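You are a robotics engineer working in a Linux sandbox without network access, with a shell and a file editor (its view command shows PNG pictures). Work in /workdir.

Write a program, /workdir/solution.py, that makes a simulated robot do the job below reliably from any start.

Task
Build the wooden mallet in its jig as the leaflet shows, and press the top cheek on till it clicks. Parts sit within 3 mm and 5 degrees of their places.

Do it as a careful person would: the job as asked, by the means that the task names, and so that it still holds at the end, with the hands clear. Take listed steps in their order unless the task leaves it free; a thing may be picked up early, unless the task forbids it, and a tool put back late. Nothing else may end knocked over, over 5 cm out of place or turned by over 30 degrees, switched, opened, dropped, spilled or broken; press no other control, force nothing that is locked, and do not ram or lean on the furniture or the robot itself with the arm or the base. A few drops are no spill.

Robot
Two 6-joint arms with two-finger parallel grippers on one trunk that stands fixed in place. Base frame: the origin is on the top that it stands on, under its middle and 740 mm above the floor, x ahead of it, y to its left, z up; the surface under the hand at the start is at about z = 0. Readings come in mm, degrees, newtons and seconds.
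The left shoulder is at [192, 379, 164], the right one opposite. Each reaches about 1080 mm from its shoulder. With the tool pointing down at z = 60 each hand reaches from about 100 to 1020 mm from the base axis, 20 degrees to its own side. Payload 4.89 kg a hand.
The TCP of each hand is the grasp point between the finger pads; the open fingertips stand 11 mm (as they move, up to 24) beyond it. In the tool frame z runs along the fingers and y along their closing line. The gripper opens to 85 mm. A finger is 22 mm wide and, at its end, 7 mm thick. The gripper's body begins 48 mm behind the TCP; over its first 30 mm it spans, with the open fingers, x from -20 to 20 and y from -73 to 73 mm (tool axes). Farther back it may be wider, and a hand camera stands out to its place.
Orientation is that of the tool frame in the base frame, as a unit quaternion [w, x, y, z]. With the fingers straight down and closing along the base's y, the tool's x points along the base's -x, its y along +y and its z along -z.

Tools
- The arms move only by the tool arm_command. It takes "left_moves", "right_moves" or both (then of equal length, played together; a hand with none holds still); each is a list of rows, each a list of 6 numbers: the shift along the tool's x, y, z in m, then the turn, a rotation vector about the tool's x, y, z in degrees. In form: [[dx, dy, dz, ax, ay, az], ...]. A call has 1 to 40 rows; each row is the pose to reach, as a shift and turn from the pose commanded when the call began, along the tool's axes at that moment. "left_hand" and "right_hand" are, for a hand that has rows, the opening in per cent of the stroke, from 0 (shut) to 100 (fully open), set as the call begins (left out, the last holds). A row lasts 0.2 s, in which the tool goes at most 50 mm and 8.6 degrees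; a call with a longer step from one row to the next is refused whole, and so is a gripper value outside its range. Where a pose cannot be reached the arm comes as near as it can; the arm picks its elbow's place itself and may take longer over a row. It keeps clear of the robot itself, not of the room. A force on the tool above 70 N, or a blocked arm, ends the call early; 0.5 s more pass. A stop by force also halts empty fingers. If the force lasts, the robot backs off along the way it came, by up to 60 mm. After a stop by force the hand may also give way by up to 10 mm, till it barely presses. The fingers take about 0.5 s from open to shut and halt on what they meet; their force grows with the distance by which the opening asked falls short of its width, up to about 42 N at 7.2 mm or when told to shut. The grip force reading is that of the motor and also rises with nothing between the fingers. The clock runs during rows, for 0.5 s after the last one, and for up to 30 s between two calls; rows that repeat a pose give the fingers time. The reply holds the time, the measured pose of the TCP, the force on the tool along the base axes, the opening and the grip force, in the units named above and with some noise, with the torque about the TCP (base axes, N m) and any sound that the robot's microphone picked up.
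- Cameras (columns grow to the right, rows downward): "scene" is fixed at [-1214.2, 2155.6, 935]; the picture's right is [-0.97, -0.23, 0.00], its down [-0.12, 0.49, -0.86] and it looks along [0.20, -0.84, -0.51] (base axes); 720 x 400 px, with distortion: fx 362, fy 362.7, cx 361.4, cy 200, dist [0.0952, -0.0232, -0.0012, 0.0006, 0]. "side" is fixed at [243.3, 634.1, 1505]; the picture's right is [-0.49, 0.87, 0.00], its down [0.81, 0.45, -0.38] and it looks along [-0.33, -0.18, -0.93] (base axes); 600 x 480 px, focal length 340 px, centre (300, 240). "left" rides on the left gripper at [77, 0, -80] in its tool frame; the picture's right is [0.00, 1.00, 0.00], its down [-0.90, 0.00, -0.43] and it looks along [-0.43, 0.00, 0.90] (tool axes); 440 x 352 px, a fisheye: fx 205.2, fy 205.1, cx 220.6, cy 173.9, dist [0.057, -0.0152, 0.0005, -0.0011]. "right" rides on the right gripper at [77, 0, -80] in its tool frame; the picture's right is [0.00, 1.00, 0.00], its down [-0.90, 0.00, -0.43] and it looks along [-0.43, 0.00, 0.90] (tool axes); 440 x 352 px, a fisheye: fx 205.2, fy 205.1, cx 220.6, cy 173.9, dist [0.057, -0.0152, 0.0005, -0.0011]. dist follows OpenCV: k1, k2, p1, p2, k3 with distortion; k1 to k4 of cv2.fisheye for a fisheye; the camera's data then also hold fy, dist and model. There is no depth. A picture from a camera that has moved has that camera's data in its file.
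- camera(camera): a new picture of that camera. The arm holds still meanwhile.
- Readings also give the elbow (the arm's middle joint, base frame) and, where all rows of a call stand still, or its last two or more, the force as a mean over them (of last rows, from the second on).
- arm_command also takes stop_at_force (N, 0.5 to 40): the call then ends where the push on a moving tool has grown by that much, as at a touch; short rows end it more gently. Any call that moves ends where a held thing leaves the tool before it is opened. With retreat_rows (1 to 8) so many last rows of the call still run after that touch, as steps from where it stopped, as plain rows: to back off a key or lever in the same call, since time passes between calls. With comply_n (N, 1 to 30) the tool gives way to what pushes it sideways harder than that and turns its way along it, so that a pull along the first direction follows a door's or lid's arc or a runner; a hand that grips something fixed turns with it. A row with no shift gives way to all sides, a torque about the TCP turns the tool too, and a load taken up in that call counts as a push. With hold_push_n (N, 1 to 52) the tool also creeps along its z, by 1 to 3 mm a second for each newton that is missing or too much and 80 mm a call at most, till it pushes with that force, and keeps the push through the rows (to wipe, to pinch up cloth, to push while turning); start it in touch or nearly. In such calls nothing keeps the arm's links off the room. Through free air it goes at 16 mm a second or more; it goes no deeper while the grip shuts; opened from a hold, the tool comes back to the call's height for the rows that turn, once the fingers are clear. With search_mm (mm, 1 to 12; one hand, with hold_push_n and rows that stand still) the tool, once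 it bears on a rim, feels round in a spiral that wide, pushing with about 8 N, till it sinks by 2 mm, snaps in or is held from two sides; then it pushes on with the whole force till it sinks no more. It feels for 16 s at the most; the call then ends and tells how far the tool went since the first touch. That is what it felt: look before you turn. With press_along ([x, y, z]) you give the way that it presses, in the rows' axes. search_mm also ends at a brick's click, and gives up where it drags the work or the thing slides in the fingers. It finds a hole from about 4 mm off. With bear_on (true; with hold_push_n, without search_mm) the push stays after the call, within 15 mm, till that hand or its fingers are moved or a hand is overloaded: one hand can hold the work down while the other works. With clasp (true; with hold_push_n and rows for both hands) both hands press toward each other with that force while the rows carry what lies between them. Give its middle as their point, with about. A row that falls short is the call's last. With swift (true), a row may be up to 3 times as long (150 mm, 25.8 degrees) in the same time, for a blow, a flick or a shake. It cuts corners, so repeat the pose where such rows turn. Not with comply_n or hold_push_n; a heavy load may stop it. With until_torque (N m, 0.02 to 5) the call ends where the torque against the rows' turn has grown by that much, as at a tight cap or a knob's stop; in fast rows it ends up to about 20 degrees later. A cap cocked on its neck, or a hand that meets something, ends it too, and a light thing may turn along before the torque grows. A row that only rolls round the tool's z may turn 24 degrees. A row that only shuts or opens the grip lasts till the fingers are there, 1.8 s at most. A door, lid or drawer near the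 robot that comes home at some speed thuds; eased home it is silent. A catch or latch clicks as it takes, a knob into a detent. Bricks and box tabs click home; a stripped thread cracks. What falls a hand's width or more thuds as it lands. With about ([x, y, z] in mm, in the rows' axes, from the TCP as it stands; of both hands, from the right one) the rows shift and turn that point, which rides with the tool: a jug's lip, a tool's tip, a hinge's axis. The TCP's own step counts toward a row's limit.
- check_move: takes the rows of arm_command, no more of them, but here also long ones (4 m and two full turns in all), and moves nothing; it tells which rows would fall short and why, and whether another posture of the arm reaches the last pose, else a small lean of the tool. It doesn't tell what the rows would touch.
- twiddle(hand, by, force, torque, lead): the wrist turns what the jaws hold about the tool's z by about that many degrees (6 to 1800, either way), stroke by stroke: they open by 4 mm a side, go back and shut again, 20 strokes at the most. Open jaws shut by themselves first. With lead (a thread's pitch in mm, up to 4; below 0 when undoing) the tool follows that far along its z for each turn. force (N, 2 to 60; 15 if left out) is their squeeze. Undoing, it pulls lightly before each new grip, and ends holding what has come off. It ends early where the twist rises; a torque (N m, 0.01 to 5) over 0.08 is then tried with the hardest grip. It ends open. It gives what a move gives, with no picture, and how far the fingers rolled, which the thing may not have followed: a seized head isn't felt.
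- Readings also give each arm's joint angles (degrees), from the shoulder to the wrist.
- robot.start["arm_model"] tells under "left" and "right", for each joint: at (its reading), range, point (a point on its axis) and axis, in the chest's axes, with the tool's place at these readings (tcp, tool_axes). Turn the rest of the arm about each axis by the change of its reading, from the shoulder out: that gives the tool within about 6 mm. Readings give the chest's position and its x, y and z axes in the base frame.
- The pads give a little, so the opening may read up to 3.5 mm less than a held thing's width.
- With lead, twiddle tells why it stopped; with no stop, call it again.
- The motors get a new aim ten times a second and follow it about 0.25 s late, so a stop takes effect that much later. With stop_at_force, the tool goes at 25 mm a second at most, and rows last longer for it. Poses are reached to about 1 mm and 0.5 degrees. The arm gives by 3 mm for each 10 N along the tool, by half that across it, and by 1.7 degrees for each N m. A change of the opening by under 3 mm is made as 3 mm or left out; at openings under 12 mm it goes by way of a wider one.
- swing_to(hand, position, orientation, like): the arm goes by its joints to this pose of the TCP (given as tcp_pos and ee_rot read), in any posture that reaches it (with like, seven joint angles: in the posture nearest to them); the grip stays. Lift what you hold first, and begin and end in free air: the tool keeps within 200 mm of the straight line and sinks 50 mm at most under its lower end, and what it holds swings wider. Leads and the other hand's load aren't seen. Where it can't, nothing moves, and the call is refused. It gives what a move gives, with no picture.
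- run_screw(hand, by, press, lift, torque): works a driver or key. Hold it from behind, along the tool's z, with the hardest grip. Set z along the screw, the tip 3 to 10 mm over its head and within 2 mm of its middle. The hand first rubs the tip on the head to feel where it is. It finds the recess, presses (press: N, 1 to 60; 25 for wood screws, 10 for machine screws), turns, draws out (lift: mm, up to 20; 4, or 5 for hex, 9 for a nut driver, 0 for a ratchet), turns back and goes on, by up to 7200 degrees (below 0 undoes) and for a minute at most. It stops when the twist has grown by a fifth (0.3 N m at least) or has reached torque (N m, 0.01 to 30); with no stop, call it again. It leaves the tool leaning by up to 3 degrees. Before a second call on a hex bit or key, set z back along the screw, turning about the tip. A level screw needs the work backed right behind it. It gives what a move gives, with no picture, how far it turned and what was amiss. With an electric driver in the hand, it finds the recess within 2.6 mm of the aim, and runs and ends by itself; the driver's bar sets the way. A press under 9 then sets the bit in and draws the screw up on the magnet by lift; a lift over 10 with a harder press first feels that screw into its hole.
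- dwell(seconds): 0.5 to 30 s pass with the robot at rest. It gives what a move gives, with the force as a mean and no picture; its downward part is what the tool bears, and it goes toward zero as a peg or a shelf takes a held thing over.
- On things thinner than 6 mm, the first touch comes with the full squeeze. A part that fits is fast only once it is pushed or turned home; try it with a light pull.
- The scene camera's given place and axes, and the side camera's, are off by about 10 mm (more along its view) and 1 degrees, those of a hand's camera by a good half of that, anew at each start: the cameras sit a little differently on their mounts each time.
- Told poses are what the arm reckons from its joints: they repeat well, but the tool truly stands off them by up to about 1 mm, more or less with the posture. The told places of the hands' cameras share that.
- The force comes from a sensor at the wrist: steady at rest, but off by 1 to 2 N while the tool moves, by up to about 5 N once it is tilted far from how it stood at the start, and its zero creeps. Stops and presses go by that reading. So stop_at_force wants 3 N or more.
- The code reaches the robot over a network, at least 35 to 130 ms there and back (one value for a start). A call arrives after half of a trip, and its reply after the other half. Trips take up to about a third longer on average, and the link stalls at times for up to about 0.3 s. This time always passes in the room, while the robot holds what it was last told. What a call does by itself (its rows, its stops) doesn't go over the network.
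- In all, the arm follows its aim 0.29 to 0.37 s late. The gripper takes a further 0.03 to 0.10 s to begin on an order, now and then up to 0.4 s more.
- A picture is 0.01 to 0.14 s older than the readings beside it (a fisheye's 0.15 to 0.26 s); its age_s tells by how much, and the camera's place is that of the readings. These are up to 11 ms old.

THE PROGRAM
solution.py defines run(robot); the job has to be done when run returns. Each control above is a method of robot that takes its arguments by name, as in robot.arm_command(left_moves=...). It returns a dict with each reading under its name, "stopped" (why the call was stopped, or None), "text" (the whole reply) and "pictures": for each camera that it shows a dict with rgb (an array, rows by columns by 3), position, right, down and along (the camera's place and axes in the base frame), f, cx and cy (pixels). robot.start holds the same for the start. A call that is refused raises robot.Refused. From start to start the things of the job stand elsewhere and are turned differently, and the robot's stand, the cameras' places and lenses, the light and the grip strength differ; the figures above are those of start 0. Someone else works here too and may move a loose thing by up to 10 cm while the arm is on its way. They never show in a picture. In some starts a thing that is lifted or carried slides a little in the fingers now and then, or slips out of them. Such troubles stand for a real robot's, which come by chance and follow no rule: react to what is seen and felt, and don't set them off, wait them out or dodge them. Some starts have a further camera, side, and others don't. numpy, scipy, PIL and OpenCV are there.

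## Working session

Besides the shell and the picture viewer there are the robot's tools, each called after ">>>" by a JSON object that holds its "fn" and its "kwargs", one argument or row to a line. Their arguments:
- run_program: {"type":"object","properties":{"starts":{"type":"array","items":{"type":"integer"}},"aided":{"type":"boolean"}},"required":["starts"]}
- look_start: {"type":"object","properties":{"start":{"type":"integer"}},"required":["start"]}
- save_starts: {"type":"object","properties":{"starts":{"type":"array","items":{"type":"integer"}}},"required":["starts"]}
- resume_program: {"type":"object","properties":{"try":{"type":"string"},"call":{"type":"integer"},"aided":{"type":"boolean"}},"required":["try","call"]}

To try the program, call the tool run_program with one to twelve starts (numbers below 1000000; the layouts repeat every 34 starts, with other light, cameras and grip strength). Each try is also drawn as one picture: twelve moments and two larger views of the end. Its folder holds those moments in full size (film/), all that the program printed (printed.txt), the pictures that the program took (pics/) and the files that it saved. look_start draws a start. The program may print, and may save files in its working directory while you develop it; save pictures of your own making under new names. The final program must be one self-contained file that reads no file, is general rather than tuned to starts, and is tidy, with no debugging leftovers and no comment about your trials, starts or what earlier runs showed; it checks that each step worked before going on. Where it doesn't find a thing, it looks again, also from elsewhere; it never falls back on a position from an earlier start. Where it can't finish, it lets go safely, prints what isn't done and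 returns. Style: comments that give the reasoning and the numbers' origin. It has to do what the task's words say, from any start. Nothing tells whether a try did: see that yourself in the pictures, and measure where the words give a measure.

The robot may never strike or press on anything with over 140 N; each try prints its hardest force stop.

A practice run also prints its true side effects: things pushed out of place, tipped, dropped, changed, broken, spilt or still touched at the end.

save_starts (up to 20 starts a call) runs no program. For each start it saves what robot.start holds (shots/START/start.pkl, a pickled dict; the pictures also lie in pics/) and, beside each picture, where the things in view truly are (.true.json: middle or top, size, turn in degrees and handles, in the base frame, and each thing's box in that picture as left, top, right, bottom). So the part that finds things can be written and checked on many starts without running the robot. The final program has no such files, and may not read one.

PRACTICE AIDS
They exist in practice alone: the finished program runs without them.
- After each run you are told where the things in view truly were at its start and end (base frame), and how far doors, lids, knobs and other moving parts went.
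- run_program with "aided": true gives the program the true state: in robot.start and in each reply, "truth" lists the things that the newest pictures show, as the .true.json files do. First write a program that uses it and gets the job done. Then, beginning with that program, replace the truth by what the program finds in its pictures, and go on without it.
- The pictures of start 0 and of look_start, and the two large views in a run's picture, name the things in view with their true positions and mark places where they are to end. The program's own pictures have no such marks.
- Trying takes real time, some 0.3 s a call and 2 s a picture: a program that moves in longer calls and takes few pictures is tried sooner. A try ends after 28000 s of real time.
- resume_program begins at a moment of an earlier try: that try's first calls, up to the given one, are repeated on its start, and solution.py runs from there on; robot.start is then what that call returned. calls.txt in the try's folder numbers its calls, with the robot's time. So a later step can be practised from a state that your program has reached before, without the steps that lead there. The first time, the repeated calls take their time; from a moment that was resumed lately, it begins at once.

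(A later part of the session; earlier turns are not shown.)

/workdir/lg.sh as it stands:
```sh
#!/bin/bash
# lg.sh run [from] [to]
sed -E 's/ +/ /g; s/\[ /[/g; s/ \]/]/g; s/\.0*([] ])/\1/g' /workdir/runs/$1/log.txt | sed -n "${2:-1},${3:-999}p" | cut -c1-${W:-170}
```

>>> {"fn": "run_program", "kwargs": {
  "starts": [102,103,104,105,106,107,108,109,110,111,112,113]
}}

```text
start 102: the program ran to its end; ended at 331 s after 182 calls; force stops 0; side effects: none; picture: runs/024_start102/film.png
truly, at the start (base frame, mm): pegged mallet cheek middle [215.0, 729.0, 25.0], turned -34.0 degrees; mallet core block middle [373.0, 687.0, 10.0], turned -104.0 degrees; mallet core block middle [428.0, 239.0, 10.0], turned -117.0 degrees; mallet handle middle [441.0, 454.0, 9.0], turned -81.0 degrees; smooth mallet cheek middle [181.0, 176.0, 10.0], turned 1.0 degrees; new sanding sleeve middle [260.0, 75.0, 38.0], turned -90.0 degrees; spindle knob middle [290.0, -245.0, 166.0], turned -90.0 degrees; drum washer middle [290.0, -245.0, 149.0], turned -90.0 degrees; sander leaflet middle [599.0, -245.0, 133.0], turned -90.0 degrees; worn sanding sleeve middle [290.0, -245.0, 106.0], turned -90.0 degrees; mallet leaflet middle [601.0, 365.0, 133.0], turned -90.0 degrees; spindle sanding machine middle [291.0, -245.0, 85.0], turned -90.0 degrees
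truly, at the end (base frame, mm): pegged mallet cheek middle [273.0, 566.0, 37.0], turned -90.0 degrees; mallet core block middle [312.0, 566.0, 41.0], turned -90.0 degrees; mallet core block middle [233.0, 566.0, 41.0], turned -90.0 degrees; mallet handle middle [272.0, 453.0, 40.0], turned -90.0 degrees; smooth mallet cheek middle [273.0, 566.0, 60.0], turned 90.0 degrees; spindle knob middle [290.0, -245.0, 166.0], turned -90.0 degrees; drum washer middle [290.0, -245.0, 149.0], turned -90.0 degrees; worn sanding sleeve middle [290.0, -245.0, 106.0], turned -90.0 degrees; sander leaflet middle [599.0, -245.0, 133.0], turned -90.0 degrees; spindle sanding machine middle [291.0, -245.0, 85.0], turned -90.0 degrees; mallet leaflet middle [601.0, 365.0, 133.0], turned -90.0 degrees
The mallet is built, and its top cheek has clicked.

start 103: the program ran to its end; ended at 462 s after 235 calls; force stops 0; side effects: none; picture: runs/024_start103/film.png
truly, at the start (base frame, mm): pegged mallet cheek middle [237.0, 599.0, 25.0], turned -119.0 degrees; mallet core block middle [362.0, 707.0, 10.0], turned 86.0 degrees; mallet core block middle [391.0, 183.0, 10.0], turned -105.0 degrees; mallet handle middle [403.0, 415.0, 9.0], turned -79.0 degrees; smooth mallet cheek middle [242.0, 107.0, 10.0], turned 39.0 degrees; new sanding sleeve middle [260.0, -25.0, 38.0], turned -90.0 degrees; mallet leaflet middle [609.0, 438.0, 133.0], turned -98.0 degrees; spindle knob middle [290.0, -345.0, 166.0], turned -90.0 degrees; drum washer middle [290.0, -345.0, 149.0], turned -90.0 degrees; worn sanding sleeve middle [290.0, -345.0, 106.0], turned -90.0 degrees
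truly, at the end (base frame, mm): pegged mallet cheek middle [272.0, 466.0, 37.0], turned -90.0 degrees; mallet core block middle [311.0, 466.0, 41.0], turned -90.0 degrees; mallet core block middle [233.0, 466.0, 41.0], turned -90.0 degrees; mallet handle middle [272.0, 352.0, 40.0], turned -90.0 degrees; smooth mallet cheek middle [272.0, 466.0, 60.0], turned -90.0 degrees; spindle knob middle [290.0, -345.0, 166.0], turned -90.0 degrees; drum washer middle [290.0, -345.0, 149.0], turned -90.0 degrees; mallet leaflet middle [609.0, 438.0, 133.0], turned -98.0 degrees; worn sanding sleeve middle [290.0, -345.0, 106.0], turned -90.0 degrees; sander leaflet middle [599.0, -345.0, 133.0], turned -90.0 degrees; spindle sanding machine middle [291.0, -345.0, 85.0], turned -90.0 degrees
far block: it did not come up
near block: the fingers shut to 0 mm
The mallet is built, and its top cheek has clicked.

start 104: the program ran to its end; ended at 430 s after 217 calls; force stops 0; side effects: none; picture: runs/024_start104/film.png
truly, at the start (base frame, mm): pegged mallet cheek middle [192.0, 716.0, 25.0], turned -94.0 degrees; mallet core block middle [424.0, 719.0, 10.0], turned -140.0 degrees; mallet core block middle [263.0, 217.0, 10.0], turned -64.0 degrees; mallet handle middle [403.0, 451.0, 9.0], turned -89.0 degrees; smooth mallet cheek middle [104.0, 203.0, 10.0], turned 169.0 degrees; mallet leaflet middle [563.0, 407.0, 133.0], turned -83.0 degrees; new sanding sleeve middle [260.0, 75.0, 38.0], turned -90.0 degrees; spindle knob middle [290.0, -245.0, 166.0], turned -90.0 degrees; drum washer middle [290.0, -245.0, 149.0], turned -90.0 degrees; sander leaflet middle [599.0, -245.0, 133.0], turned -90.0 degrees; worn sanding sleeve middle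 [290.0, -245.0, 106.0], turned -90.0 degrees; spindle sanding machine middle [291.0, -245.0, 85.0], turned -90.0 degrees
truly, at the end (base frame, mm): pegged mallet cheek middle [273.0, 566.0, 37.0], turned -90.0 degrees; mallet core block middle [312.0, 566.0, 41.0], turned -90.0 degrees; mallet core block middle [233.0, 566.0, 41.0], turned -90.0 degrees; mallet handle middle [272.0, 453.0, 40.0], turned -90.0 degrees; smooth mallet cheek middle [273.0, 566.0, 60.0], turned -90.0 degrees; spindle knob middle [290.0, -245.0, 166.0], turned -90.0 degrees; drum washer middle [290.0, -245.0, 149.0], turned -90.0 degrees; worn sanding sleeve middle [290.0, -245.0, 106.0], turned -90.0 degrees; mallet leaflet middle [563.0, 407.0, 133.0], turned -83.0 degrees; sander leaflet middle [599.0, -245.0, 133.0], turned -90.0 degrees; spindle sanding machine middle [291.0, -245.0, 85.0], turned -90.0 degrees
The mallet is built, and its top cheek has clicked.

start 105: the program ran to its end; ended at 387 s after 207 calls; force stops 0; side effects: none; picture: runs/024_start105/film.png
truly, at the start (base frame, mm): pegged mallet cheek middle [176.0, 697.0, 25.0], turned -111.0 degrees; mallet core block middle [454.0, 608.0, 10.0], turned -1.0 degrees; mallet core block middle [400.0, 80.0, 10.0], turned -118.0 degrees; mallet handle middle [410.0, 372.0, 9.0], turned -102.0 degrees; smooth mallet cheek middle [244.0, 93.0, 10.0], turned -100.0 degrees; new sanding sleeve middle [260.0, -25.0, 38.0], turned -90.0 degrees; spindle knob middle [290.0, -345.0, 166.0], turned -90.0 degrees; drum washer middle [290.0, -345.0, 149.0], turned -90.0 degrees; sander leaflet middle [599.0, -345.0, 133.0], turned -90.0 degrees
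truly, at the end (base frame, mm): pegged mallet cheek middle [273.0, 466.0, 37.0], turned 90.0 degrees; mallet core block middle [312.0, 466.0, 41.0], turned -90.0 degrees; mallet core block middle [233.0, 466.0, 41.0], turned -90.0 degrees; mallet handle middle [273.0, 353.0, 40.0], turned -90.0 degrees; smooth mallet cheek middle [273.0, 466.0, 60.0], turned 90.0 degrees; spindle knob middle [290.0, -345.0, 166.0], turned -90.0 degrees; drum washer middle [290.0, -345.0, 149.0], turned -90.0 degrees; mallet leaflet middle [624.0, 443.0, 133.0], turned -93.0 degrees; worn sanding sleeve middle [290.0, -345.0, 106.0], turned -90.0 degrees; sander leaflet middle [599.0, -345.0, 133.0], turned -90.0 degrees; spindle sanding machine middle [291.0, -345.0, 85.0], turned -90.0 degrees
pegged cheek: it is not where it was
The mallet is built, and its top cheek has clicked.

start 106: the program ran to its end; ended at 478 s after 242 calls; force stops 0; side effects: none; picture: runs/024_start106/film.png
truly, at the start (base frame, mm): pegged mallet cheek middle [180.0, 693.0, 25.0], turned 84.0 degrees; mallet core block middle [349.0, 700.0, 10.0], turned -116.0 degrees; mallet core block middle [315.0, 216.0, 10.0], turned -62.0 degrees; mallet handle middle [402.0, 471.0, 9.0], turned -94.0 degrees; smooth mallet cheek middle [79.0, 270.0, 10.0], turned -126.0 degrees; new sanding sleeve middle [260.0, 75.0, 38.0], turned -90.0 degrees; spindle knob middle [290.0, -245.0, 166.0], turned -90.0 degrees; drum washer middle [290.0, -245.0, 149.0], turned -90.0 degrees; sander leaflet middle [599.0, -245.0, 133.0], turned -90.0 degrees; worn sanding sleeve middle [290.0, -245.0, 106.0], turned -90.0 degrees
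truly, at the end (base frame, mm): pegged mallet cheek middle [272.0, 566.0, 37.0], turned 90.0 degrees; mallet core block middle [312.0, 566.0, 41.0], turned -90.0 degrees; mallet core block middle [233.0, 566.0, 41.0], turned -90.0 degrees; mallet handle middle [272.0, 452.0, 40.0], turned -90.0 degrees; smooth mallet cheek middle [272.0, 566.0, 60.0], turned -90.0 degrees; spindle knob middle [290.0, -245.0, 166.0], turned -90.0 degrees; drum washer middle [290.0, -245.0, 149.0], turned -90.0 degrees; mallet leaflet middle [560.0, 452.0, 133.0], turned -91.0 degrees; worn sanding sleeve middle [290.0, -245.0, 106.0], turned -90.0 degrees; sander leaflet middle [599.0, -245.0, 133.0], turned -90.0 degrees; spindle sanding machine middle [291.0, -245.0, 85.0], turned -90.0 degrees
top cheek: it is not where it was
The mallet is built, and its top cheek has clicked.

start 107: the program ran to its end; ended at 557 s after 290 calls; force stops 0; side effects: none; picture: runs/024_start107/film.png
truly, at the start (base frame, mm): pegged mallet cheek middle [63.0, 638.0, 25.0], turned 97.0 degrees; mallet core block middle [325.0, 735.0, 10.0], turned -59.0 degrees; mallet core block middle [417.0, 224.0, 10.0], turned -118.0 degrees; mallet handle middle [438.0, 450.0, 9.0], turned -94.0 degrees; smooth mallet cheek middle [293.0, 210.0, 10.0], turned 13.0 degrees; new sanding sleeve middle [260.0, 75.0, 38.0], turned -90.0 degrees; spindle knob middle [290.0, -245.0, 166.0], turned -90.0 degrees; drum washer middle [290.0, -245.0, 149.0], turned -90.0 degrees; worn sanding sleeve middle [290.0, -245.0, 106.0], turned -90.0 degrees; spindle sanding machine middle [291.0, -245.0, 85.0], turned -90.0 degrees; sander leaflet middle [599.0, -245.0, 133.0], turned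 -90.0 degrees
truly, at the end (base frame, mm): pegged mallet cheek middle [273.0, 566.0, 37.0], turned 90.0 degrees; mallet core block middle [312.0, 566.0, 41.0], turned -90.0 degrees; mallet core block middle [233.0, 566.0, 41.0], turned -90.0 degrees; mallet handle middle [272.0, 452.0, 40.0], turned -90.0 degrees; smooth mallet cheek middle [273.0, 566.0, 60.0], turned 90.0 degrees; spindle knob middle [290.0, -245.0, 166.0], turned -90.0 degrees; drum washer middle [290.0, -245.0, 149.0], turned -90.0 degrees; worn sanding sleeve middle [290.0, -245.0, 106.0], turned -90.0 degrees; sander leaflet middle [599.0, -245.0, 133.0], turned -90.0 degrees; mallet leaflet middle [592.0, 408.0, 133.0], turned -91.0 degrees; spindle sanding machine middle [291.0, -245.0, 85.0], turned -90.0 degrees
pegged cheek: the arm did not get to its goal (stopped in row 6 (left hand): the held thing left the tool; the commanded pose is now the measured one)
far block: the arm did not get to its goal (stopped in row 4 (left hand): the held thing left the tool; the commanded pose is now the measured one)
The mallet is built, and its top cheek has clicked.

start 108: the program ran to its end; ended at 363 s after 183 calls; force stops 0; side effects: none; picture: runs/024_start108/film.png
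truly, at the start (base frame, mm): pegged mallet cheek middle [100.0, 657.0, 25.0], turned 7.0 degrees; mallet core block middle [292.0, 789.0, 10.0], turned 32.0 degrees; mallet core block middle [386.0, 204.0, 10.0], turned -117.0 degrees; mallet handle middle [437.0, 470.0, 9.0], turned 85.0 degrees; smooth mallet cheek middle [263.0, 193.0, 10.0], turned -103.0 degrees; new sanding sleeve middle [260.0, 75.0, 38.0], turned -90.0 degrees; spindle knob middle [290.0, -245.0, 166.0], turned -90.0 degrees; sander leaflet middle [599.0, -245.0, 133.0], turned -90.0 degrees; drum washer middle [290.0, -245.0, 149.0], turned -90.0 degrees; worn sanding sleeve middle [290.0, -245.0, 106.0], turned -90.0 degrees; spindle sanding machine middle [291.0, -245.0, 85.0], turned -90.0 degrees; mallet leaflet middle [605.0, 391.0, 133.0], turned -84.0 degrees
truly, at the end (base frame, mm): pegged mallet cheek middle [272.0, 566.0, 37.0], turned -90.0 degrees; mallet core block middle [311.0, 566.0, 41.0], turned -90.0 degrees; mallet core block middle [233.0, 566.0, 41.0], turned -90.0 degrees; mallet handle middle [272.0, 452.0, 40.0], turned -90.0 degrees; smooth mallet cheek middle [272.0, 566.0, 60.0], turned -90.0 degrees; spindle knob middle [290.0, -245.0, 166.0], turned -90.0 degrees; drum washer middle [290.0, -245.0, 149.0], turned -90.0 degrees; worn sanding sleeve middle [290.0, -245.0, 106.0], turned -90.0 degrees; sander leaflet middle [599.0, -245.0, 133.0], turned -90.0 degrees; spindle sanding machine middle [291.0, -245.0, 85.0], turned -90.0 degrees; mallet leaflet middle [605.0, 391.0, 133.0], turned -84.0 degrees
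The mallet is built, and its top cheek has clicked.

start 109: the program ran to its end; ended at 362 s after 187 calls; force stops 0; side effects: none; picture: runs/024_start109/film.png
truly, at the start (base frame, mm): pegged mallet cheek middle [284.0, 414.0, 25.0], turned -32.0 degrees; mallet core block middle [405.0, 451.0, 10.0], turned 107.0 degrees; mallet core block middle [350.0, -46.0, 10.0], turned -92.0 degrees; mallet handle middle [408.0, 236.0, 9.0], turned -92.0 degrees; smooth mallet cheek middle [197.0, -91.0, 10.0], turned 121.0 degrees; label feeder middle [301.0, 1000.0, 38.0], turned -90.0 degrees; mallet leaflet middle [599.0, 263.0, 133.0], turned -84.0 degrees; new sanding sleeve middle [260.0, -225.0, 38.0], turned -90.0 degrees
truly, at the end (base frame, mm): pegged mallet cheek middle [273.0, 265.0, 37.0], turned -90.0 degrees; mallet core block middle [312.0, 265.0, 41.0], turned -90.0 degrees; mallet core block middle [233.0, 265.0, 41.0], turned -90.0 degrees; mallet handle middle [274.0, 153.0, 40.0], turned -90.0 degrees; smooth mallet cheek middle [273.0, 265.0, 60.0], turned 90.0 degrees; mallet leaflet middle [599.0, 263.0, 133.0], turned -84.0 degrees; spindle knob middle [290.0, -545.0, 166.0], turned -90.0 degrees; drum washer middle [290.0, -545.0, 149.0], turned -90.0 degrees; worn sanding sleeve middle [290.0, -545.0, 106.0], turned -90.0 degrees; new sanding sleeve middle [260.0, -225.0, 38.0], turned -90.0 degrees; sander leaflet middle [599.0, -545.0, 133.0], turned -90.0 degrees; spindle sanding machine middle [291.0, -545.0, 85.0], turned -90.0 degrees
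The mallet is built, and its top cheek has clicked.

start 110: the program ran to its end; ended at 336 s after 182 calls; force stops 0; side effects: none; picture: runs/024_start110/film.png
truly, at the start (base frame, mm): pegged mallet cheek middle [181.0, 680.0, 25.0], turned 172.0 degrees; mallet core block middle [403.0, 591.0, 10.0], turned -11.0 degrees; mallet core block middle [404.0, 116.0, 10.0], turned -105.0 degrees; mallet handle middle [437.0, 387.0, 9.0], turned -93.0 degrees; smooth mallet cheek middle [276.0, 102.0, 10.0], turned -162.0 degrees; mallet leaflet middle [615.0, 318.0, 133.0], turned -87.0 degrees; new sanding sleeve middle [260.0, -25.0, 38.0], turned -90.0 degrees
truly, at the end (base frame, mm): pegged mallet cheek middle [273.0, 466.0, 37.0], turned 90.0 degrees; mallet core block middle [312.0, 466.0, 41.0], turned -90.0 degrees; mallet core block middle [233.0, 466.0, 41.0], turned -90.0 degrees; mallet handle middle [272.0, 353.0, 40.0], turned -90.0 degrees; smooth mallet cheek middle [273.0, 466.0, 60.0], turned 90.0 degrees; spindle knob middle [290.0, -345.0, 166.0], turned -90.0 degrees; drum washer middle [290.0, -345.0, 149.0], turned -90.0 degrees; worn sanding sleeve middle [290.0, -345.0, 106.0], turned -90.0 degrees; sander leaflet middle [599.0, -345.0, 133.0], turned -90.0 degrees; mallet leaflet middle [615.0, 318.0, 133.0], turned -87.0 degrees; spindle sanding machine middle [291.0, -345.0, 85.0], turned -90.0 degrees
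The mallet is built, and its top cheek has clicked.

start 111: the program ran to its end; ended at 550 s after 281 calls; force stops 0; side effects: none; picture: runs/024_start111/film.png
truly, at the start (base frame, mm): pegged mallet cheek middle [390.0, 476.0, 25.0], turned 173.0 degrees; mallet core block middle [187.0, 358.0, 10.0], turned -89.0 degrees; mallet core block middle [430.0, -73.0, 10.0], turned -87.0 degrees; mallet handle middle [415.0, 154.0, 9.0], turned -93.0 degrees; smooth mallet cheek middle [223.0, -81.0, 10.0], turned 169.0 degrees; mallet leaflet middle [621.0, 237.0, 133.0], turned -87.0 degrees; new sanding sleeve middle [260.0, -225.0, 38.0], turned -90.0 degrees
truly, at the end (base frame, mm): pegged mallet cheek middle [272.0, 265.0, 37.0], turned -90.0 degrees; mallet core block middle [311.0, 264.0, 41.0], turned -90.0 degrees; mallet core block middle [233.0, 265.0, 41.0], turned -90.0 degrees; mallet handle middle [272.0, 151.0, 40.0], turned -90.0 degrees; smooth mallet cheek middle [272.0, 265.0, 60.0], turned 89.0 degrees; mallet leaflet middle [621.0, 237.0, 133.0], turned -87.0 degrees; spindle knob middle [290.0, -545.0, 166.0], turned -90.0 degrees; drum washer middle [290.0, -545.0, 149.0], turned -90.0 degrees; worn sanding sleeve middle [290.0, -545.0, 106.0], turned -90.0 degrees; new sanding sleeve middle [260.0, -225.0, 38.0], turned -90.0 degrees; sander leaflet middle [599.0, -545.0, 133.0], turned -90.0 degrees; spindle sanding machine middle [291.0, -545.0, 85.0], turned -90.0 degrees
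far block: it did not come up
far block: the arm did not get to its goal (stopped in row 5 (left hand): the held thing left the tool; the commanded pose is now the measured one)
The mallet is built, and its top cheek has clicked.

start 112: the program ran to its end; ended at 490 s after 241 calls; force stops 0; side effects: none; picture: runs/024_start112/film.png
truly, at the start (base frame, mm): pegged mallet cheek middle [127.0, 694.0, 25.0], turned -118.0 degrees; mallet core block middle [282.0, 721.0, 10.0], turned 77.0 degrees; mallet core block middle [363.0, 216.0, 10.0], turned -117.0 degrees; mallet handle middle [398.0, 467.0, 9.0], turned -84.0 degrees; smooth mallet cheek middle [102.0, 252.0, 10.0], turned 132.0 degrees; new sanding sleeve middle [260.0, 75.0, 38.0], turned -90.0 degrees; spindle knob middle [290.0, -245.0, 166.0], turned -90.0 degrees; drum washer middle [290.0, -245.0, 149.0], turned -90.0 degrees; sander leaflet middle [599.0, -245.0, 133.0], turned -90.0 degrees; worn sanding sleeve middle [290.0, -245.0, 106.0], turned -90.0 degrees; spindle sanding machine middle [291.0, -245.0, 85.0], turned -90.0 degrees
truly, at the end (base frame, mm): pegged mallet cheek middle [273.0, 566.0, 37.0], turned -90.0 degrees; mallet core block middle [312.0, 566.0, 41.0], turned -90.0 degrees; mallet core block middle [233.0, 566.0, 41.0], turned -90.0 degrees; mallet handle middle [271.0, 452.0, 40.0], turned -90.0 degrees; smooth mallet cheek middle [273.0, 566.0, 60.0], turned 90.0 degrees; spindle knob middle [290.0, -245.0, 166.0], turned -90.0 degrees; drum washer middle [290.0, -245.0, 149.0], turned -90.0 degrees; mallet leaflet middle [584.0, 475.0, 133.0], turned -96.0 degrees; worn sanding sleeve middle [290.0, -245.0, 106.0],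 turned -90.0 degrees; sander leaflet middle [599.0, -245.0, 133.0], turned -90.0 degrees; spindle sanding machine middle [291.0, -245.0, 85.0], turned -90.0 degrees
top cheek: the fingers met something on their way down
The mallet is built, and its top cheek has clicked.

start 113: the program ran to its end; ended at 359 s after 202 calls; force stops 0; side effects: none; picture: runs/024_start113/film.png
truly, at the start (base frame, mm): pegged mallet cheek middle [201.0, 642.0, 25.0], turned 152.0 degrees; mallet core block middle [325.0, 550.0, 10.0], turned 22.0 degrees; mallet core block middle [422.0, 46.0, 10.0], turned -130.0 degrees; mallet handle middle [416.0, 322.0, 9.0], turned -84.0 degrees; smooth mallet cheek middle [222.0, 49.0, 10.0], turned -134.0 degrees; new sanding sleeve middle [260.0, -75.0, 38.0], turned -90.0 degrees; mallet leaflet middle [620.0, 306.0, 133.0], turned -91.0 degrees
truly, at the end (base frame, mm): pegged mallet cheek middle [273.0, 415.0, 37.0], turned 90.0 degrees; mallet core block middle [312.0, 415.0, 41.0], turned -90.0 degrees; mallet core block middle [233.0, 415.0, 41.0], turned -90.0 degrees; mallet handle middle [271.0, 302.0, 40.0], turned -90.0 degrees; smooth mallet cheek middle [273.0, 415.0, 60.0], turned -90.0 degrees; spindle knob middle [290.0, -395.0, 166.0], turned -90.0 degrees; drum washer middle [290.0, -395.0, 149.0], turned -90.0 degrees; mallet leaflet middle [620.0, 306.0, 133.0], turned -91.0 degrees; worn sanding sleeve middle [290.0, -395.0, 106.0], turned -90.0 degrees; sander leaflet middle [599.0, -395.0, 133.0], turned -90.0 degrees; spindle sanding machine middle [291.0, -395.0, 85.0], turned -90.0 degrees
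pegged cheek: it is not where it was
The mallet is built, and its top cheek has clicked.
```

```bash
cd /workdir && W=150 ./lg.sh 024_start103 | grep -B7 -A6 '!! [fn]' ; echo; W=150 ./lg.sh 024_start112 | grep -B7 -A8 '!! top'
```

```text
 misfit far block [38.09 242.13 -31.02 -0 0.01 176.37]
far block direct [-1.19 0 25.17 -0 15 0] 72.0
[19] mark pegged cheek 0.88 [271.48 465.56 12] -179.92
[20] over 0.78 [-0.42 -0.04 0 -0 0 0.04]
 gripped 0 [0 0 -0.1] [-0.03 -0.4 0.33 -0.03 0.17 -0.13]
[21] fresh 0.67 
 > 145.1 stopped in row 5 (left hand): the held thing left the tool; the commanded pose is now the measured one
!! far block: it did not come up
[22][23] again 0.25 2
[24][25][26] wide 0.91 [358.97 705.97 9.5] 0.0
 found 0.91 [353.07 706.11 0] 178.65 0 
 misfit far block [36.83 240.58 -31.02 -0 0.01 178.6]
far block direct [-1.19 0 25.17 -0 15 0] 72.0
[27] mark pegged cheek 0.88 [271.53 465.74 12] -179.98
--
 found 0.88 [316.21 465.15 31] 0.02 0 
 misfit far block [-0.24 -0.34 0 -0 -0 -0.03]
 misfit near block [157.62 -280.56 -30.98 -0 -0 -15.09]
near block direct [9.21 0 25.56 -0 20 0] 72.0
[35] mark pegged cheek 0.86 [271.28 465.57 12] -179.81
[36] over 0.96 [0.72 -0.53 0 -0 -0 -0.03]
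 gripped -58 [0.2 0.8 4.1] [0.53 0.19 0.94 0.09 0.01 0.16]
!! near block: the fingers shut to 0 mm
[37][38] again 0.01 2
[39][40][41] wide 0.94 [459.58 173.23 9.5] 0.0
 found 0.94 [453.93 174.92 0] -16.65 0 
 misfit near block [227.23 -290.69 -30.97 -0 -0 -16.7]
near block direct [10.41 0 25.77 -0 25 0] 72.0
[42] mark pegged cheek 0.83 [271.32 465.35 12] -179.94

[41][42] again 0.88 2
 found 0.88 [271.21 452.17 31] -0.15 0 
 misfit handle [-0.4 -0.07 0.01 -0.01 -0 -0.1]
 misfit top cheek [169.89 312.2 -49.97 0.01 -0 42.26]
top cheek relay right [30 0 23 -0 0 0] [79.33 233.04 23 -137.79 -0 -0] 72 [120 250 0] -80.0
[43][44][45][46][47]calibrated 0.92 [271.71 565.44 0] -0.02 [-3.24 -2.34 0.38 -0.4 0.36 -0.54]
[48] over 0.98 [1.25 2.14 0 -0 0 -0.5]
!! top cheek: the fingers met something on their way down
[49][50] again 0.03 2
[51][52][53] wide 0.93 [52.03 184 9.5] 0.0
 found 0.93 [52.03 184 -0] 42.96 0 
 misfit top cheek [-219.35 -381.43 -49.96 -0.01 0 43.01]
top cheek relay right [3.41 0 25.17 -0 15 0] [54.53 186.33 25.17 42.96 15 -0] 72 [120 200 0] -0.0
[54] over 0.97 [-0.46 -0.19 0 0 0 0]
 gripped 0 [-0.7 -1.4 3.7] [-0.62 -0.58 0.63 -0.04 0.02 0.1]
[55] fresh 0.98 
```

>>> {"fn": "run_program", "kwargs": {
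  "starts": [114,115,116,117,118,119,120,121,122,123,124,125]
}}

```text
start 114: the program ran to its end; ended at 362 s after 187 calls; force stops 0; side effects: none; picture: runs/025_start114/film.png
truly, at the start (base frame, mm): pegged mallet cheek middle [231.0, 587.0, 25.0], turned 30.0 degrees; mallet core block middle [354.0, 547.0, 10.0], turned -90.0 degrees; mallet core block middle [421.0, 2.0, 10.0], turned -115.0 degrees; mallet handle middle [421.0, 246.0, 9.0], turned 71.0 degrees; smooth mallet cheek middle [274.0, -5.0, 10.0], turned 68.0 degrees; mallet leaflet middle [627.0, 191.0, 133.0], turned -89.0 degrees; new sanding sleeve middle [260.0, -125.0, 38.0], turned -90.0 degrees; label feeder middle [301.0, 1100.0, 38.0], turned -90.0 degrees
truly, at the end (base frame, mm): pegged mallet cheek middle [272.0, 365.0, 37.0], turned -90.0 degrees; mallet core block middle [312.0, 364.0, 41.0], turned -90.0 degrees; mallet core block middle [233.0, 365.0, 41.0], turned -90.0 degrees; mallet handle middle [272.0, 254.0, 40.0], turned -90.0 degrees; smooth mallet cheek middle [272.0, 365.0, 60.0], turned -90.0 degrees; spindle knob middle [290.0, -445.0, 166.0], turned -90.0 degrees; drum washer middle [290.0, -445.0, 149.0], turned -90.0 degrees; worn sanding sleeve middle [290.0, -445.0, 106.0], turned -90.0 degrees; mallet leaflet middle [627.0, 191.0, 133.0], turned -89.0 degrees; sander leaflet middle [599.0, -445.0, 133.0], turned -90.0 degrees; spindle sanding machine middle [291.0, -445.0, 85.0], turned -90.0 degrees; new sanding sleeve middle [260.0, -125.0, 38.0], turned -90.0 degrees
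The mallet is built, and its top cheek has clicked.

start 115: the program ran to its end; ended at 335 s after 184 calls; force stops 0; side effects: none; picture: runs/025_start115/film.png
truly, at the start (base frame, mm): pegged mallet cheek middle [258.0, 713.0, 25.0], turned 50.0 degrees; mallet core block middle [408.0, 641.0, 10.0], turned -18.0 degrees; mallet core block middle [299.0, 240.0, 10.0], turned -66.0 degrees; mallet handle middle [419.0, 439.0, 9.0], turned -92.0 degrees; smooth mallet cheek middle [134.0, 175.0, 10.0], turned 177.0 degrees; mallet leaflet middle [572.0, 412.0, 133.0], turned -94.0 degrees; new sanding sleeve middle [260.0, 75.0, 38.0], turned -90.0 degrees; spindle knob middle [290.0, -245.0, 166.0], turned -90.0 degrees; drum washer middle [290.0, -245.0, 149.0], turned -90.0 degrees; worn sanding sleeve middle [290.0, -245.0, 106.0], turned -90.0 degrees; spindle sanding machine middle [291.0, -245.0, 85.0], turned -90.0 degrees; sander leaflet middle [599.0, -245.0, 133.0], turned -90.0 degrees
truly, at the end (base frame, mm): pegged mallet cheek middle [273.0, 566.0, 37.0], turned 90.0 degrees; mallet core block middle [312.0, 566.0, 41.0], turned -90.0 degrees; mallet core block middle [234.0, 566.0, 41.0], turned -90.0 degrees; mallet handle middle [273.0, 452.0, 40.0], turned -90.0 degrees; smooth mallet cheek middle [273.0, 566.0, 60.0], turned -90.0 degrees; spindle knob middle [290.0, -245.0, 166.0], turned -90.0 degrees; drum washer middle [290.0, -245.0, 149.0], turned -90.0 degrees; worn sanding sleeve middle [290.0, -245.0, 106.0], turned -90.0 degrees; mallet leaflet middle [572.0, 412.0, 133.0], turned -94.0 degrees; sander leaflet middle [599.0, -245.0, 133.0], turned -90.0 degrees; spindle sanding machine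 middle [291.0, -245.0, 85.0], turned -90.0 degrees
The mallet is built, and its top cheek has clicked.

start 116: the program ran to its end; ended at 400 s after 204 calls; force stops 0; side effects: none; picture: runs/025_start116/film.png
truly, at the start (base frame, mm): pegged mallet cheek middle [211.0, 806.0, 25.0], turned -122.0 degrees; mallet core block middle [184.0, 666.0, 10.0], turned -169.0 degrees; mallet core block middle [472.0, 236.0, 10.0], turned -115.0 degrees; mallet handle middle [405.0, 494.0, 9.0], turned -92.0 degrees; smooth mallet cheek middle [148.0, 171.0, 10.0], turned -90.0 degrees; new sanding sleeve middle [260.0, 75.0, 38.0], turned -90.0 degrees; spindle knob middle [290.0, -245.0, 166.0], turned -90.0 degrees; sander leaflet middle [599.0, -245.0, 133.0], turned -90.0 degrees; drum washer middle [290.0, -245.0, 149.0], turned -90.0 degrees; worn sanding sleeve middle [290.0, -245.0, 106.0], turned -90.0 degrees; spindle sanding machine middle [291.0, -245.0, 85.0], turned -90.0 degrees; mallet leaflet middle [556.0, 507.0, 133.0], turned -92.0 degrees
truly, at the end (base frame, mm): pegged mallet cheek middle [273.0, 566.0, 37.0], turned 90.0 degrees; mallet core block middle [312.0, 566.0, 41.0], turned -90.0 degrees; mallet core block middle [234.0, 566.0, 41.0], turned -90.0 degrees; mallet handle middle [272.0, 453.0, 40.0], turned -90.0 degrees; smooth mallet cheek middle [273.0, 566.0, 60.0], turned -90.0 degrees; spindle knob middle [290.0, -245.0, 166.0], turned -90.0 degrees; mallet leaflet middle [556.0, 507.0, 133.0], turned -92.0 degrees; drum washer middle [290.0, -245.0, 149.0], turned -90.0 degrees; worn sanding sleeve middle [290.0, -245.0, 106.0], turned -90.0 degrees; sander leaflet middle [599.0, -245.0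, 133.0], turned -90.0 degrees; spindle sanding machine middle [291.0, -245.0, 85.0], turned -90.0 degrees
near block: the fingers met something on their way down
The mallet is built, and its top cheek has clicked.

start 117: the program ran to its end; ended at 518 s after 252 calls; force stops 0; side effects: none; picture: runs/025_start117/film.png
truly, at the start (base frame, mm): pegged mallet cheek middle [86.0, 621.0, 25.0], turned 52.0 degrees; mallet core block middle [381.0, 683.0, 10.0], turned -18.0 degrees; mallet core block middle [287.0, 218.0, 10.0], turned -128.0 degrees; mallet handle middle [417.0, 441.0, 9.0], turned 81.0 degrees; smooth mallet cheek middle [102.0, 194.0, 10.0], turned -45.0 degrees; mallet leaflet middle [596.0, 505.0, 133.0], turned -94.0 degrees; new sanding sleeve middle [260.0, 75.0, 38.0], turned -90.0 degrees; spindle knob middle [290.0, -245.0, 166.0], turned -90.0 degrees; drum washer middle [290.0, -245.0, 149.0], turned -90.0 degrees; worn sanding sleeve middle [290.0, -245.0, 106.0], turned -90.0 degrees; spindle sanding machine middle [291.0, -245.0, 85.0], turned -90.0 degrees; sander leaflet middle [599.0, -245.0, 133.0], turned -90.0 degrees
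truly, at the end (base frame, mm): pegged mallet cheek middle [273.0, 565.0, 37.0], turned -90.0 degrees; mallet core block middle [312.0, 565.0, 41.0], turned -90.0 degrees; mallet core block middle [233.0, 565.0, 41.0], turned -90.0 degrees; mallet handle middle [272.0, 451.0, 40.0], turned -90.0 degrees; smooth mallet cheek middle [273.0, 565.0, 60.0], turned 90.0 degrees; spindle knob middle [290.0, -245.0, 166.0], turned -90.0 degrees; drum washer middle [290.0, -245.0, 149.0], turned -90.0 degrees; mallet leaflet middle [596.0, 505.0, 133.0], turned -94.0 degrees; worn sanding sleeve middle [290.0, -245.0, 106.0], turned -90.0 degrees; sander leaflet middle [599.0, -245.0, 133.0], turned -90.0 degrees; spindle sanding machine middle [291.0, -245.0, 85.0], turned -90.0 degrees
far block: it is not where it was
The mallet is built, and its top cheek has clicked.

start 118: the program ran to its end; ended at 723 s after 355 calls; force stops 0; side effects: none; picture: runs/025_start118/film.png
truly, at the start (base frame, mm): pegged mallet cheek middle [209.0, 628.0, 25.0], turned 170.0 degrees; mallet core block middle [489.0, 635.0, 10.0], turned 153.0 degrees; mallet core block middle [393.0, 86.0, 10.0], turned -96.0 degrees; mallet handle middle [401.0, 373.0, 9.0], turned -92.0 degrees; smooth mallet cheek middle [233.0, 109.0, 10.0], turned -23.0 degrees; mallet leaflet middle [573.0, 342.0, 133.0], turned -81.0 degrees; new sanding sleeve middle [260.0, -25.0, 38.0], turned -90.0 degrees; spindle knob middle [290.0, -345.0, 166.0], turned -90.0 degrees; sander leaflet middle [599.0, -345.0, 133.0], turned -90.0 degrees
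truly, at the end (base frame, mm): pegged mallet cheek middle [273.0, 465.0, 37.0], turned 90.0 degrees; mallet core block middle [312.0, 464.0, 41.0], turned -90.0 degrees; mallet core block middle [233.0, 464.0, 41.0], turned -90.0 degrees; mallet handle middle [273.0, 352.0, 40.0], turned -90.0 degrees; smooth mallet cheek middle [273.0, 465.0, 60.0], turned 90.0 degrees; spindle knob middle [290.0, -345.0, 166.0], turned -90.0 degrees; drum washer middle [290.0, -345.0, 149.0], turned -90.0 degrees; mallet leaflet middle [573.0, 342.0, 133.0], turned -81.0 degrees; worn sanding sleeve middle [290.0, -345.0, 106.0], turned -90.0 degrees; sander leaflet middle [599.0, -345.0, 133.0], turned -90.0 degrees; spindle sanding machine middle [291.0, -345.0, 85.0], turned -90.0 degrees
pegged cheek: the arm did not get to its goal (stopped in row 8 (left hand): the held thing left the tool; the commanded pose is now the measured one)
far block: the fingers shut to 0 mm
top cheek: the arm did not get to its goal (stopped in row 5 (left hand): the held thing left the tool; the commanded pose is now the measured one)
The mallet is built, and its top cheek has clicked.

start 119: the program ran to its end; ended at 340 s after 183 calls; force stops 0; side effects: none; picture: runs/025_start119/film.png
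truly, at the start (base frame, mm): pegged mallet cheek middle [273.0, 703.0, 25.0], turned 121.0 degrees; mallet core block middle [477.0, 573.0, 10.0], turned 17.0 degrees; mallet core block middle [412.0, 190.0, 10.0], turned -64.0 degrees; mallet handle middle [393.0, 406.0, 9.0], turned 90.0 degrees; smooth mallet cheek middle [221.0, 159.0, 10.0], turned 164.0 degrees; new sanding sleeve middle [260.0, 25.0, 38.0], turned -90.0 degrees; spindle knob middle [290.0, -295.0, 166.0], turned -90.0 degrees; mallet leaflet middle [597.0, 303.0, 133.0], turned -83.0 degrees; drum washer middle [290.0, -295.0, 149.0], turned -90.0 degrees; worn sanding sleeve middle [290.0, -295.0, 106.0], turned -90.0 degrees; label feeder middle [301.0, 1250.0, 38.0], turned -90.0 degrees; spindle sanding machine middle [291.0, -295.0, 85.0], turned -90.0 degrees
truly, at the end (base frame, mm): pegged mallet cheek middle [273.0, 515.0, 37.0], turned 90.0 degrees; mallet core block middle [312.0, 515.0, 41.0], turned -90.0 degrees; mallet core block middle [233.0, 515.0, 41.0], turned -90.0 degrees; mallet handle middle [273.0, 402.0, 40.0], turned -90.0 degrees; smooth mallet cheek middle [273.0, 515.0, 60.0], turned -90.0 degrees; spindle knob middle [290.0, -295.0, 166.0], turned -90.0 degrees; drum washer middle [290.0, -295.0, 149.0], turned -90.0 degrees; worn sanding sleeve middle [290.0, -295.0, 106.0], turned -90.0 degrees; sander leaflet middle [599.0, -295.0, 133.0], turned -90.0 degrees; spindle sanding machine middle [291.0, -295.0, 85.0], turned -90.0 degrees; mallet leaflet middle [597.0, 303.0, 133.0], turned -83.0 degrees
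The mallet is built, and its top cheek has clicked.

start 120: the program ran to its end; ended at 377 s after 188 calls; force stops 0; side effects: none; picture: runs/025_start120/film.png
truly, at the start (base frame, mm): pegged mallet cheek middle [88.0, 697.0, 25.0], turned -154.0 degrees; mallet core block middle [296.0, 841.0, 10.0], turned 88.0 degrees; mallet core block middle [322.0, 162.0, 10.0], turned -95.0 degrees; mallet handle middle [401.0, 542.0, 9.0], turned -94.0 degrees; smooth mallet cheek middle [84.0, 223.0, 10.0], turned 180.0 degrees; new sanding sleeve middle [260.0, 75.0, 38.0], turned -90.0 degrees; spindle knob middle [290.0, -245.0, 166.0], turned -90.0 degrees; drum washer middle [290.0, -245.0, 149.0], turned -90.0 degrees; worn sanding sleeve middle [290.0, -245.0, 106.0], turned -90.0 degrees; spindle sanding machine middle [291.0, -245.0, 85.0], turned -90.0 degrees; sander leaflet middle [599.0, -245.0, 133.0], turned -90.0 degrees
truly, at the end (base frame, mm): pegged mallet cheek middle [272.0, 565.0, 37.0], turned 90.0 degrees; mallet core block middle [312.0, 565.0, 41.0], turned -90.0 degrees; mallet core block middle [233.0, 566.0, 41.0], turned -90.0 degrees; mallet handle middle [271.0, 452.0, 40.0], turned -90.0 degrees; smooth mallet cheek middle [272.0, 565.0, 60.0], turned -90.0 degrees; spindle knob middle [290.0, -245.0, 166.0], turned -90.0 degrees; drum washer middle [290.0, -245.0, 149.0], turned -90.0 degrees; worn sanding sleeve middle [290.0, -245.0, 106.0], turned -90.0 degrees; sander leaflet middle [599.0, -245.0, 133.0], turned -90.0 degrees; spindle sanding machine middle [291.0, -245.0, 85.0], turned -90.0 degrees; mallet leaflet middle [592.0, 363.0, 133.0], turned -97.0 degrees
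The mallet is built, and its top cheek has clicked.

start 121: the program ran to its end; ended at 353 s after 186 calls; force stops 0; side effects: none; picture: runs/025_start121/film.png
truly, at the start (base frame, mm): pegged mallet cheek middle [260.0, 781.0, 25.0], turned -172.0 degrees; mallet core block middle [392.0, 772.0, 10.0], turned -21.0 degrees; mallet core block middle [465.0, 218.0, 10.0], turned -71.0 degrees; mallet handle middle [397.0, 468.0, 9.0], turned -81.0 degrees; smooth mallet cheek middle [255.0, 232.0, 10.0], turned -86.0 degrees; new sanding sleeve middle [260.0, 75.0, 38.0], turned -90.0 degrees; spindle knob middle [290.0, -245.0, 166.0], turned -90.0 degrees; drum washer middle [290.0, -245.0, 149.0], turned -90.0 degrees; worn sanding sleeve middle [290.0, -245.0, 106.0], turned -90.0 degrees; spindle sanding machine middle [291.0, -245.0, 85.0], turned -90.0 degrees
truly, at the end (base frame, mm): pegged mallet cheek middle [273.0, 565.0, 37.0], turned -90.0 degrees; mallet core block middle [312.0, 565.0, 41.0], turned -90.0 degrees; mallet core block middle [234.0, 565.0, 41.0], turned -90.0 degrees; mallet handle middle [273.0, 452.0, 40.0], turned -90.0 degrees; smooth mallet cheek middle [273.0, 565.0, 60.0], turned -90.0 degrees; spindle knob middle [290.0, -245.0, 166.0], turned -90.0 degrees; drum washer middle [290.0, -245.0, 149.0], turned -90.0 degrees; worn sanding sleeve middle [290.0, -245.0, 106.0], turned -90.0 degrees; mallet leaflet middle [620.0, 519.0, 133.0], turned -90.0 degrees; sander leaflet middle [599.0, -245.0, 133.0], turned -90.0 degrees; spindle sanding machine middle [291.0, -245.0, 85.0], turned -90.0 degrees
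The mallet is built, and its top cheek has clicked.

start 122: the program ran to its end; ended at 385 s after 199 calls; force stops 0; side effects: none; picture: runs/025_start122/film.png
truly, at the start (base frame, mm): pegged mallet cheek middle [121.0, 226.0, 25.0], turned 89.0 degrees; mallet core block middle [427.0, 354.0, 10.0], turned -44.0 degrees; mallet core block middle [406.0, -99.0, 10.0], turned -75.0 degrees; mallet handle middle [426.0, 133.0, 9.0], turned -105.0 degrees; smooth mallet cheek middle [196.0, -110.0, 10.0], turned 24.0 degrees; mallet leaflet middle [609.0, 221.0, 133.0], turned -86.0 degrees
truly, at the end (base frame, mm): pegged mallet cheek middle [273.0, 265.0, 37.0], turned 90.0 degrees; mallet core block middle [312.0, 265.0, 41.0], turned -90.0 degrees; mallet core block middle [233.0, 265.0, 41.0], turned -90.0 degrees; mallet handle middle [273.0, 152.0, 40.0], turned -90.0 degrees; smooth mallet cheek middle [273.0, 265.0, 60.0], turned 90.0 degrees; mallet leaflet middle [609.0, 221.0, 133.0], turned -86.0 degrees; spindle knob middle [290.0, -545.0, 166.0], turned -90.0 degrees; drum washer middle [290.0, -545.0, 149.0], turned -90.0 degrees; worn sanding sleeve middle [290.0, -545.0, 106.0], turned -90.0 degrees; new sanding sleeve middle [260.0, -225.0, 38.0], turned -90.0 degrees; sander leaflet middle [599.0, -545.0, 133.0], turned -90.0 degrees; spindle sanding machine middle [291.0, -545.0, 85.0], turned -90.0 degrees
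The mallet is built, and its top cheek has clicked.

start 123: the program ran to its end; ended at 367 s after 188 calls; force stops 0; side effects: none; picture: runs/025_start123/film.png
truly, at the start (base frame, mm): pegged mallet cheek middle [239.0, 529.0, 25.0], turned 11.0 degrees; mallet core block middle [435.0, 498.0, 10.0], turned 82.0 degrees; mallet core block middle [412.0, 12.0, 10.0], turned -67.0 degrees; mallet handle middle [424.0, 237.0, 9.0], turned -83.0 degrees; smooth mallet cheek middle [180.0, 21.0, 10.0], turned -119.0 degrees; mallet leaflet middle [605.0, 233.0, 133.0], turned -83.0 degrees; new sanding sleeve middle [260.0, -125.0, 38.0], turned -90.0 degrees
truly, at the end (base frame, mm): pegged mallet cheek middle [272.0, 365.0, 37.0], turned -90.0 degrees; mallet core block middle [312.0, 365.0, 41.0], turned -90.0 degrees; mallet core block middle [233.0, 365.0, 41.0], turned -90.0 degrees; mallet handle middle [271.0, 252.0, 40.0], turned -90.0 degrees; smooth mallet cheek middle [272.0, 365.0, 60.0], turned -90.0 degrees; spindle knob middle [290.0, -445.0, 166.0], turned -90.0 degrees; drum washer middle [290.0, -445.0, 149.0], turned -90.0 degrees; mallet leaflet middle [605.0, 233.0, 133.0], turned -83.0 degrees; worn sanding sleeve middle [290.0, -445.0, 106.0], turned -90.0 degrees; sander leaflet middle [599.0, -445.0, 133.0], turned -90.0 degrees; spindle sanding machine middle [291.0, -445.0, 85.0], turned -90.0 degrees; new sanding sleeve middle [260.0, -125.0, 38.0], turned -90.0 degrees
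The mallet is built, and its top cheek has clicked.

start 124: the program ran to its end; ended at 805 s after 365 calls; force stops 0; side effects: none; picture: runs/025_start124/film.png
truly, at the start (base frame, mm): pegged mallet cheek middle [226.0, 735.0, 25.0], turned -142.0 degrees; mallet core block middle [398.0, 739.0, 10.0], turned 61.0 degrees; mallet core block middle [328.0, 190.0, 10.0], turned -59.0 degrees; mallet handle middle [386.0, 497.0, 9.0], turned 96.0 degrees; smooth mallet cheek middle [163.0, 258.0, 10.0], turned 75.0 degrees; spindle knob middle [290.0, -245.0, 166.0], turned -90.0 degrees; drum washer middle [290.0, -245.0, 149.0], turned -90.0 degrees; new sanding sleeve middle [260.0, 75.0, 38.0], turned -90.0 degrees; worn sanding sleeve middle [290.0, -245.0, 106.0], turned -90.0 degrees; spindle sanding machine middle [291.0, -245.0, 85.0], turned -90.0 degrees; sander leaflet middle [599.0, -245.0, 133.0], turned -90.0 degrees
truly, at the end (base frame, mm): pegged mallet cheek middle [272.0, 566.0, 37.0], turned 90.0 degrees; mallet core block middle [311.0, 565.0, 41.0], turned -90.0 degrees; mallet handle middle [272.0, 453.0, 40.0], turned -90.0 degrees; smooth mallet cheek middle [272.0, 566.0, 60.0], turned 90.0 degrees; spindle knob middle [290.0, -245.0, 166.0], turned -90.0 degrees; mallet leaflet middle [600.0, 481.0, 133.0], turned -90.0 degrees; drum washer middle [290.0, -245.0, 149.0], turned -90.0 degrees; worn sanding sleeve middle [290.0, -245.0, 106.0], turned -90.0 degrees; sander leaflet middle [599.0, -245.0, 133.0], turned -90.0 degrees; spindle sanding machine middle [291.0, -245.0, 85.0], turned -90.0 degrees
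pegged cheek: it is not where it was
far block: it did not come up
The mallet is built, and its top cheek has clicked.

start 125: the program ran to its end; ended at 405 s after 209 calls; force stops 0; side effects: none; picture: runs/025_start125/film.png
truly, at the start (base frame, mm): pegged mallet cheek middle [108.0, 666.0, 25.0], turned -95.0 degrees; mallet core block middle [421.0, 762.0, 10.0], turned -110.0 degrees; mallet core block middle [465.0, 229.0, 10.0], turned -64.0 degrees; mallet handle middle [400.0, 438.0, 9.0], turned -83.0 degrees; smooth mallet cheek middle [214.0, 202.0, 10.0], turned -129.0 degrees; new sanding sleeve middle [260.0, 75.0, 38.0], turned -90.0 degrees; spindle knob middle [290.0, -245.0, 166.0], turned -90.0 degrees; drum washer middle [290.0, -245.0, 149.0], turned -90.0 degrees; worn sanding sleeve middle [290.0, -245.0, 106.0], turned -90.0 degrees; spindle sanding machine middle [291.0, -245.0, 85.0], turned -90.0 degrees; sander leaflet middle [599.0, -245.0, 133.0], turned -90.0 degrees
truly, at the end (base frame, mm): pegged mallet cheek middle [273.0, 566.0, 37.0], turned -90.0 degrees; mallet core block middle [312.0, 566.0, 41.0], turned -90.0 degrees; mallet core block middle [233.0, 566.0, 41.0], turned -90.0 degrees; mallet handle middle [272.0, 452.0, 40.0], turned -90.0 degrees; smooth mallet cheek middle [273.0, 566.0, 60.0], turned -90.0 degrees; spindle knob middle [290.0, -245.0, 166.0], turned -90.0 degrees; drum washer middle [290.0, -245.0, 149.0], turned -90.0 degrees; worn sanding sleeve middle [290.0, -245.0, 106.0], turned -90.0 degrees; sander leaflet middle [599.0, -245.0, 133.0], turned -90.0 degrees; mallet leaflet middle [635.0, 457.0, 133.0], turned -89.0 degrees; spindle sanding machine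 middle [291.0, -245.0, 85.0], turned -90.0 degrees
The mallet is built, and its top cheek has clicked.
```

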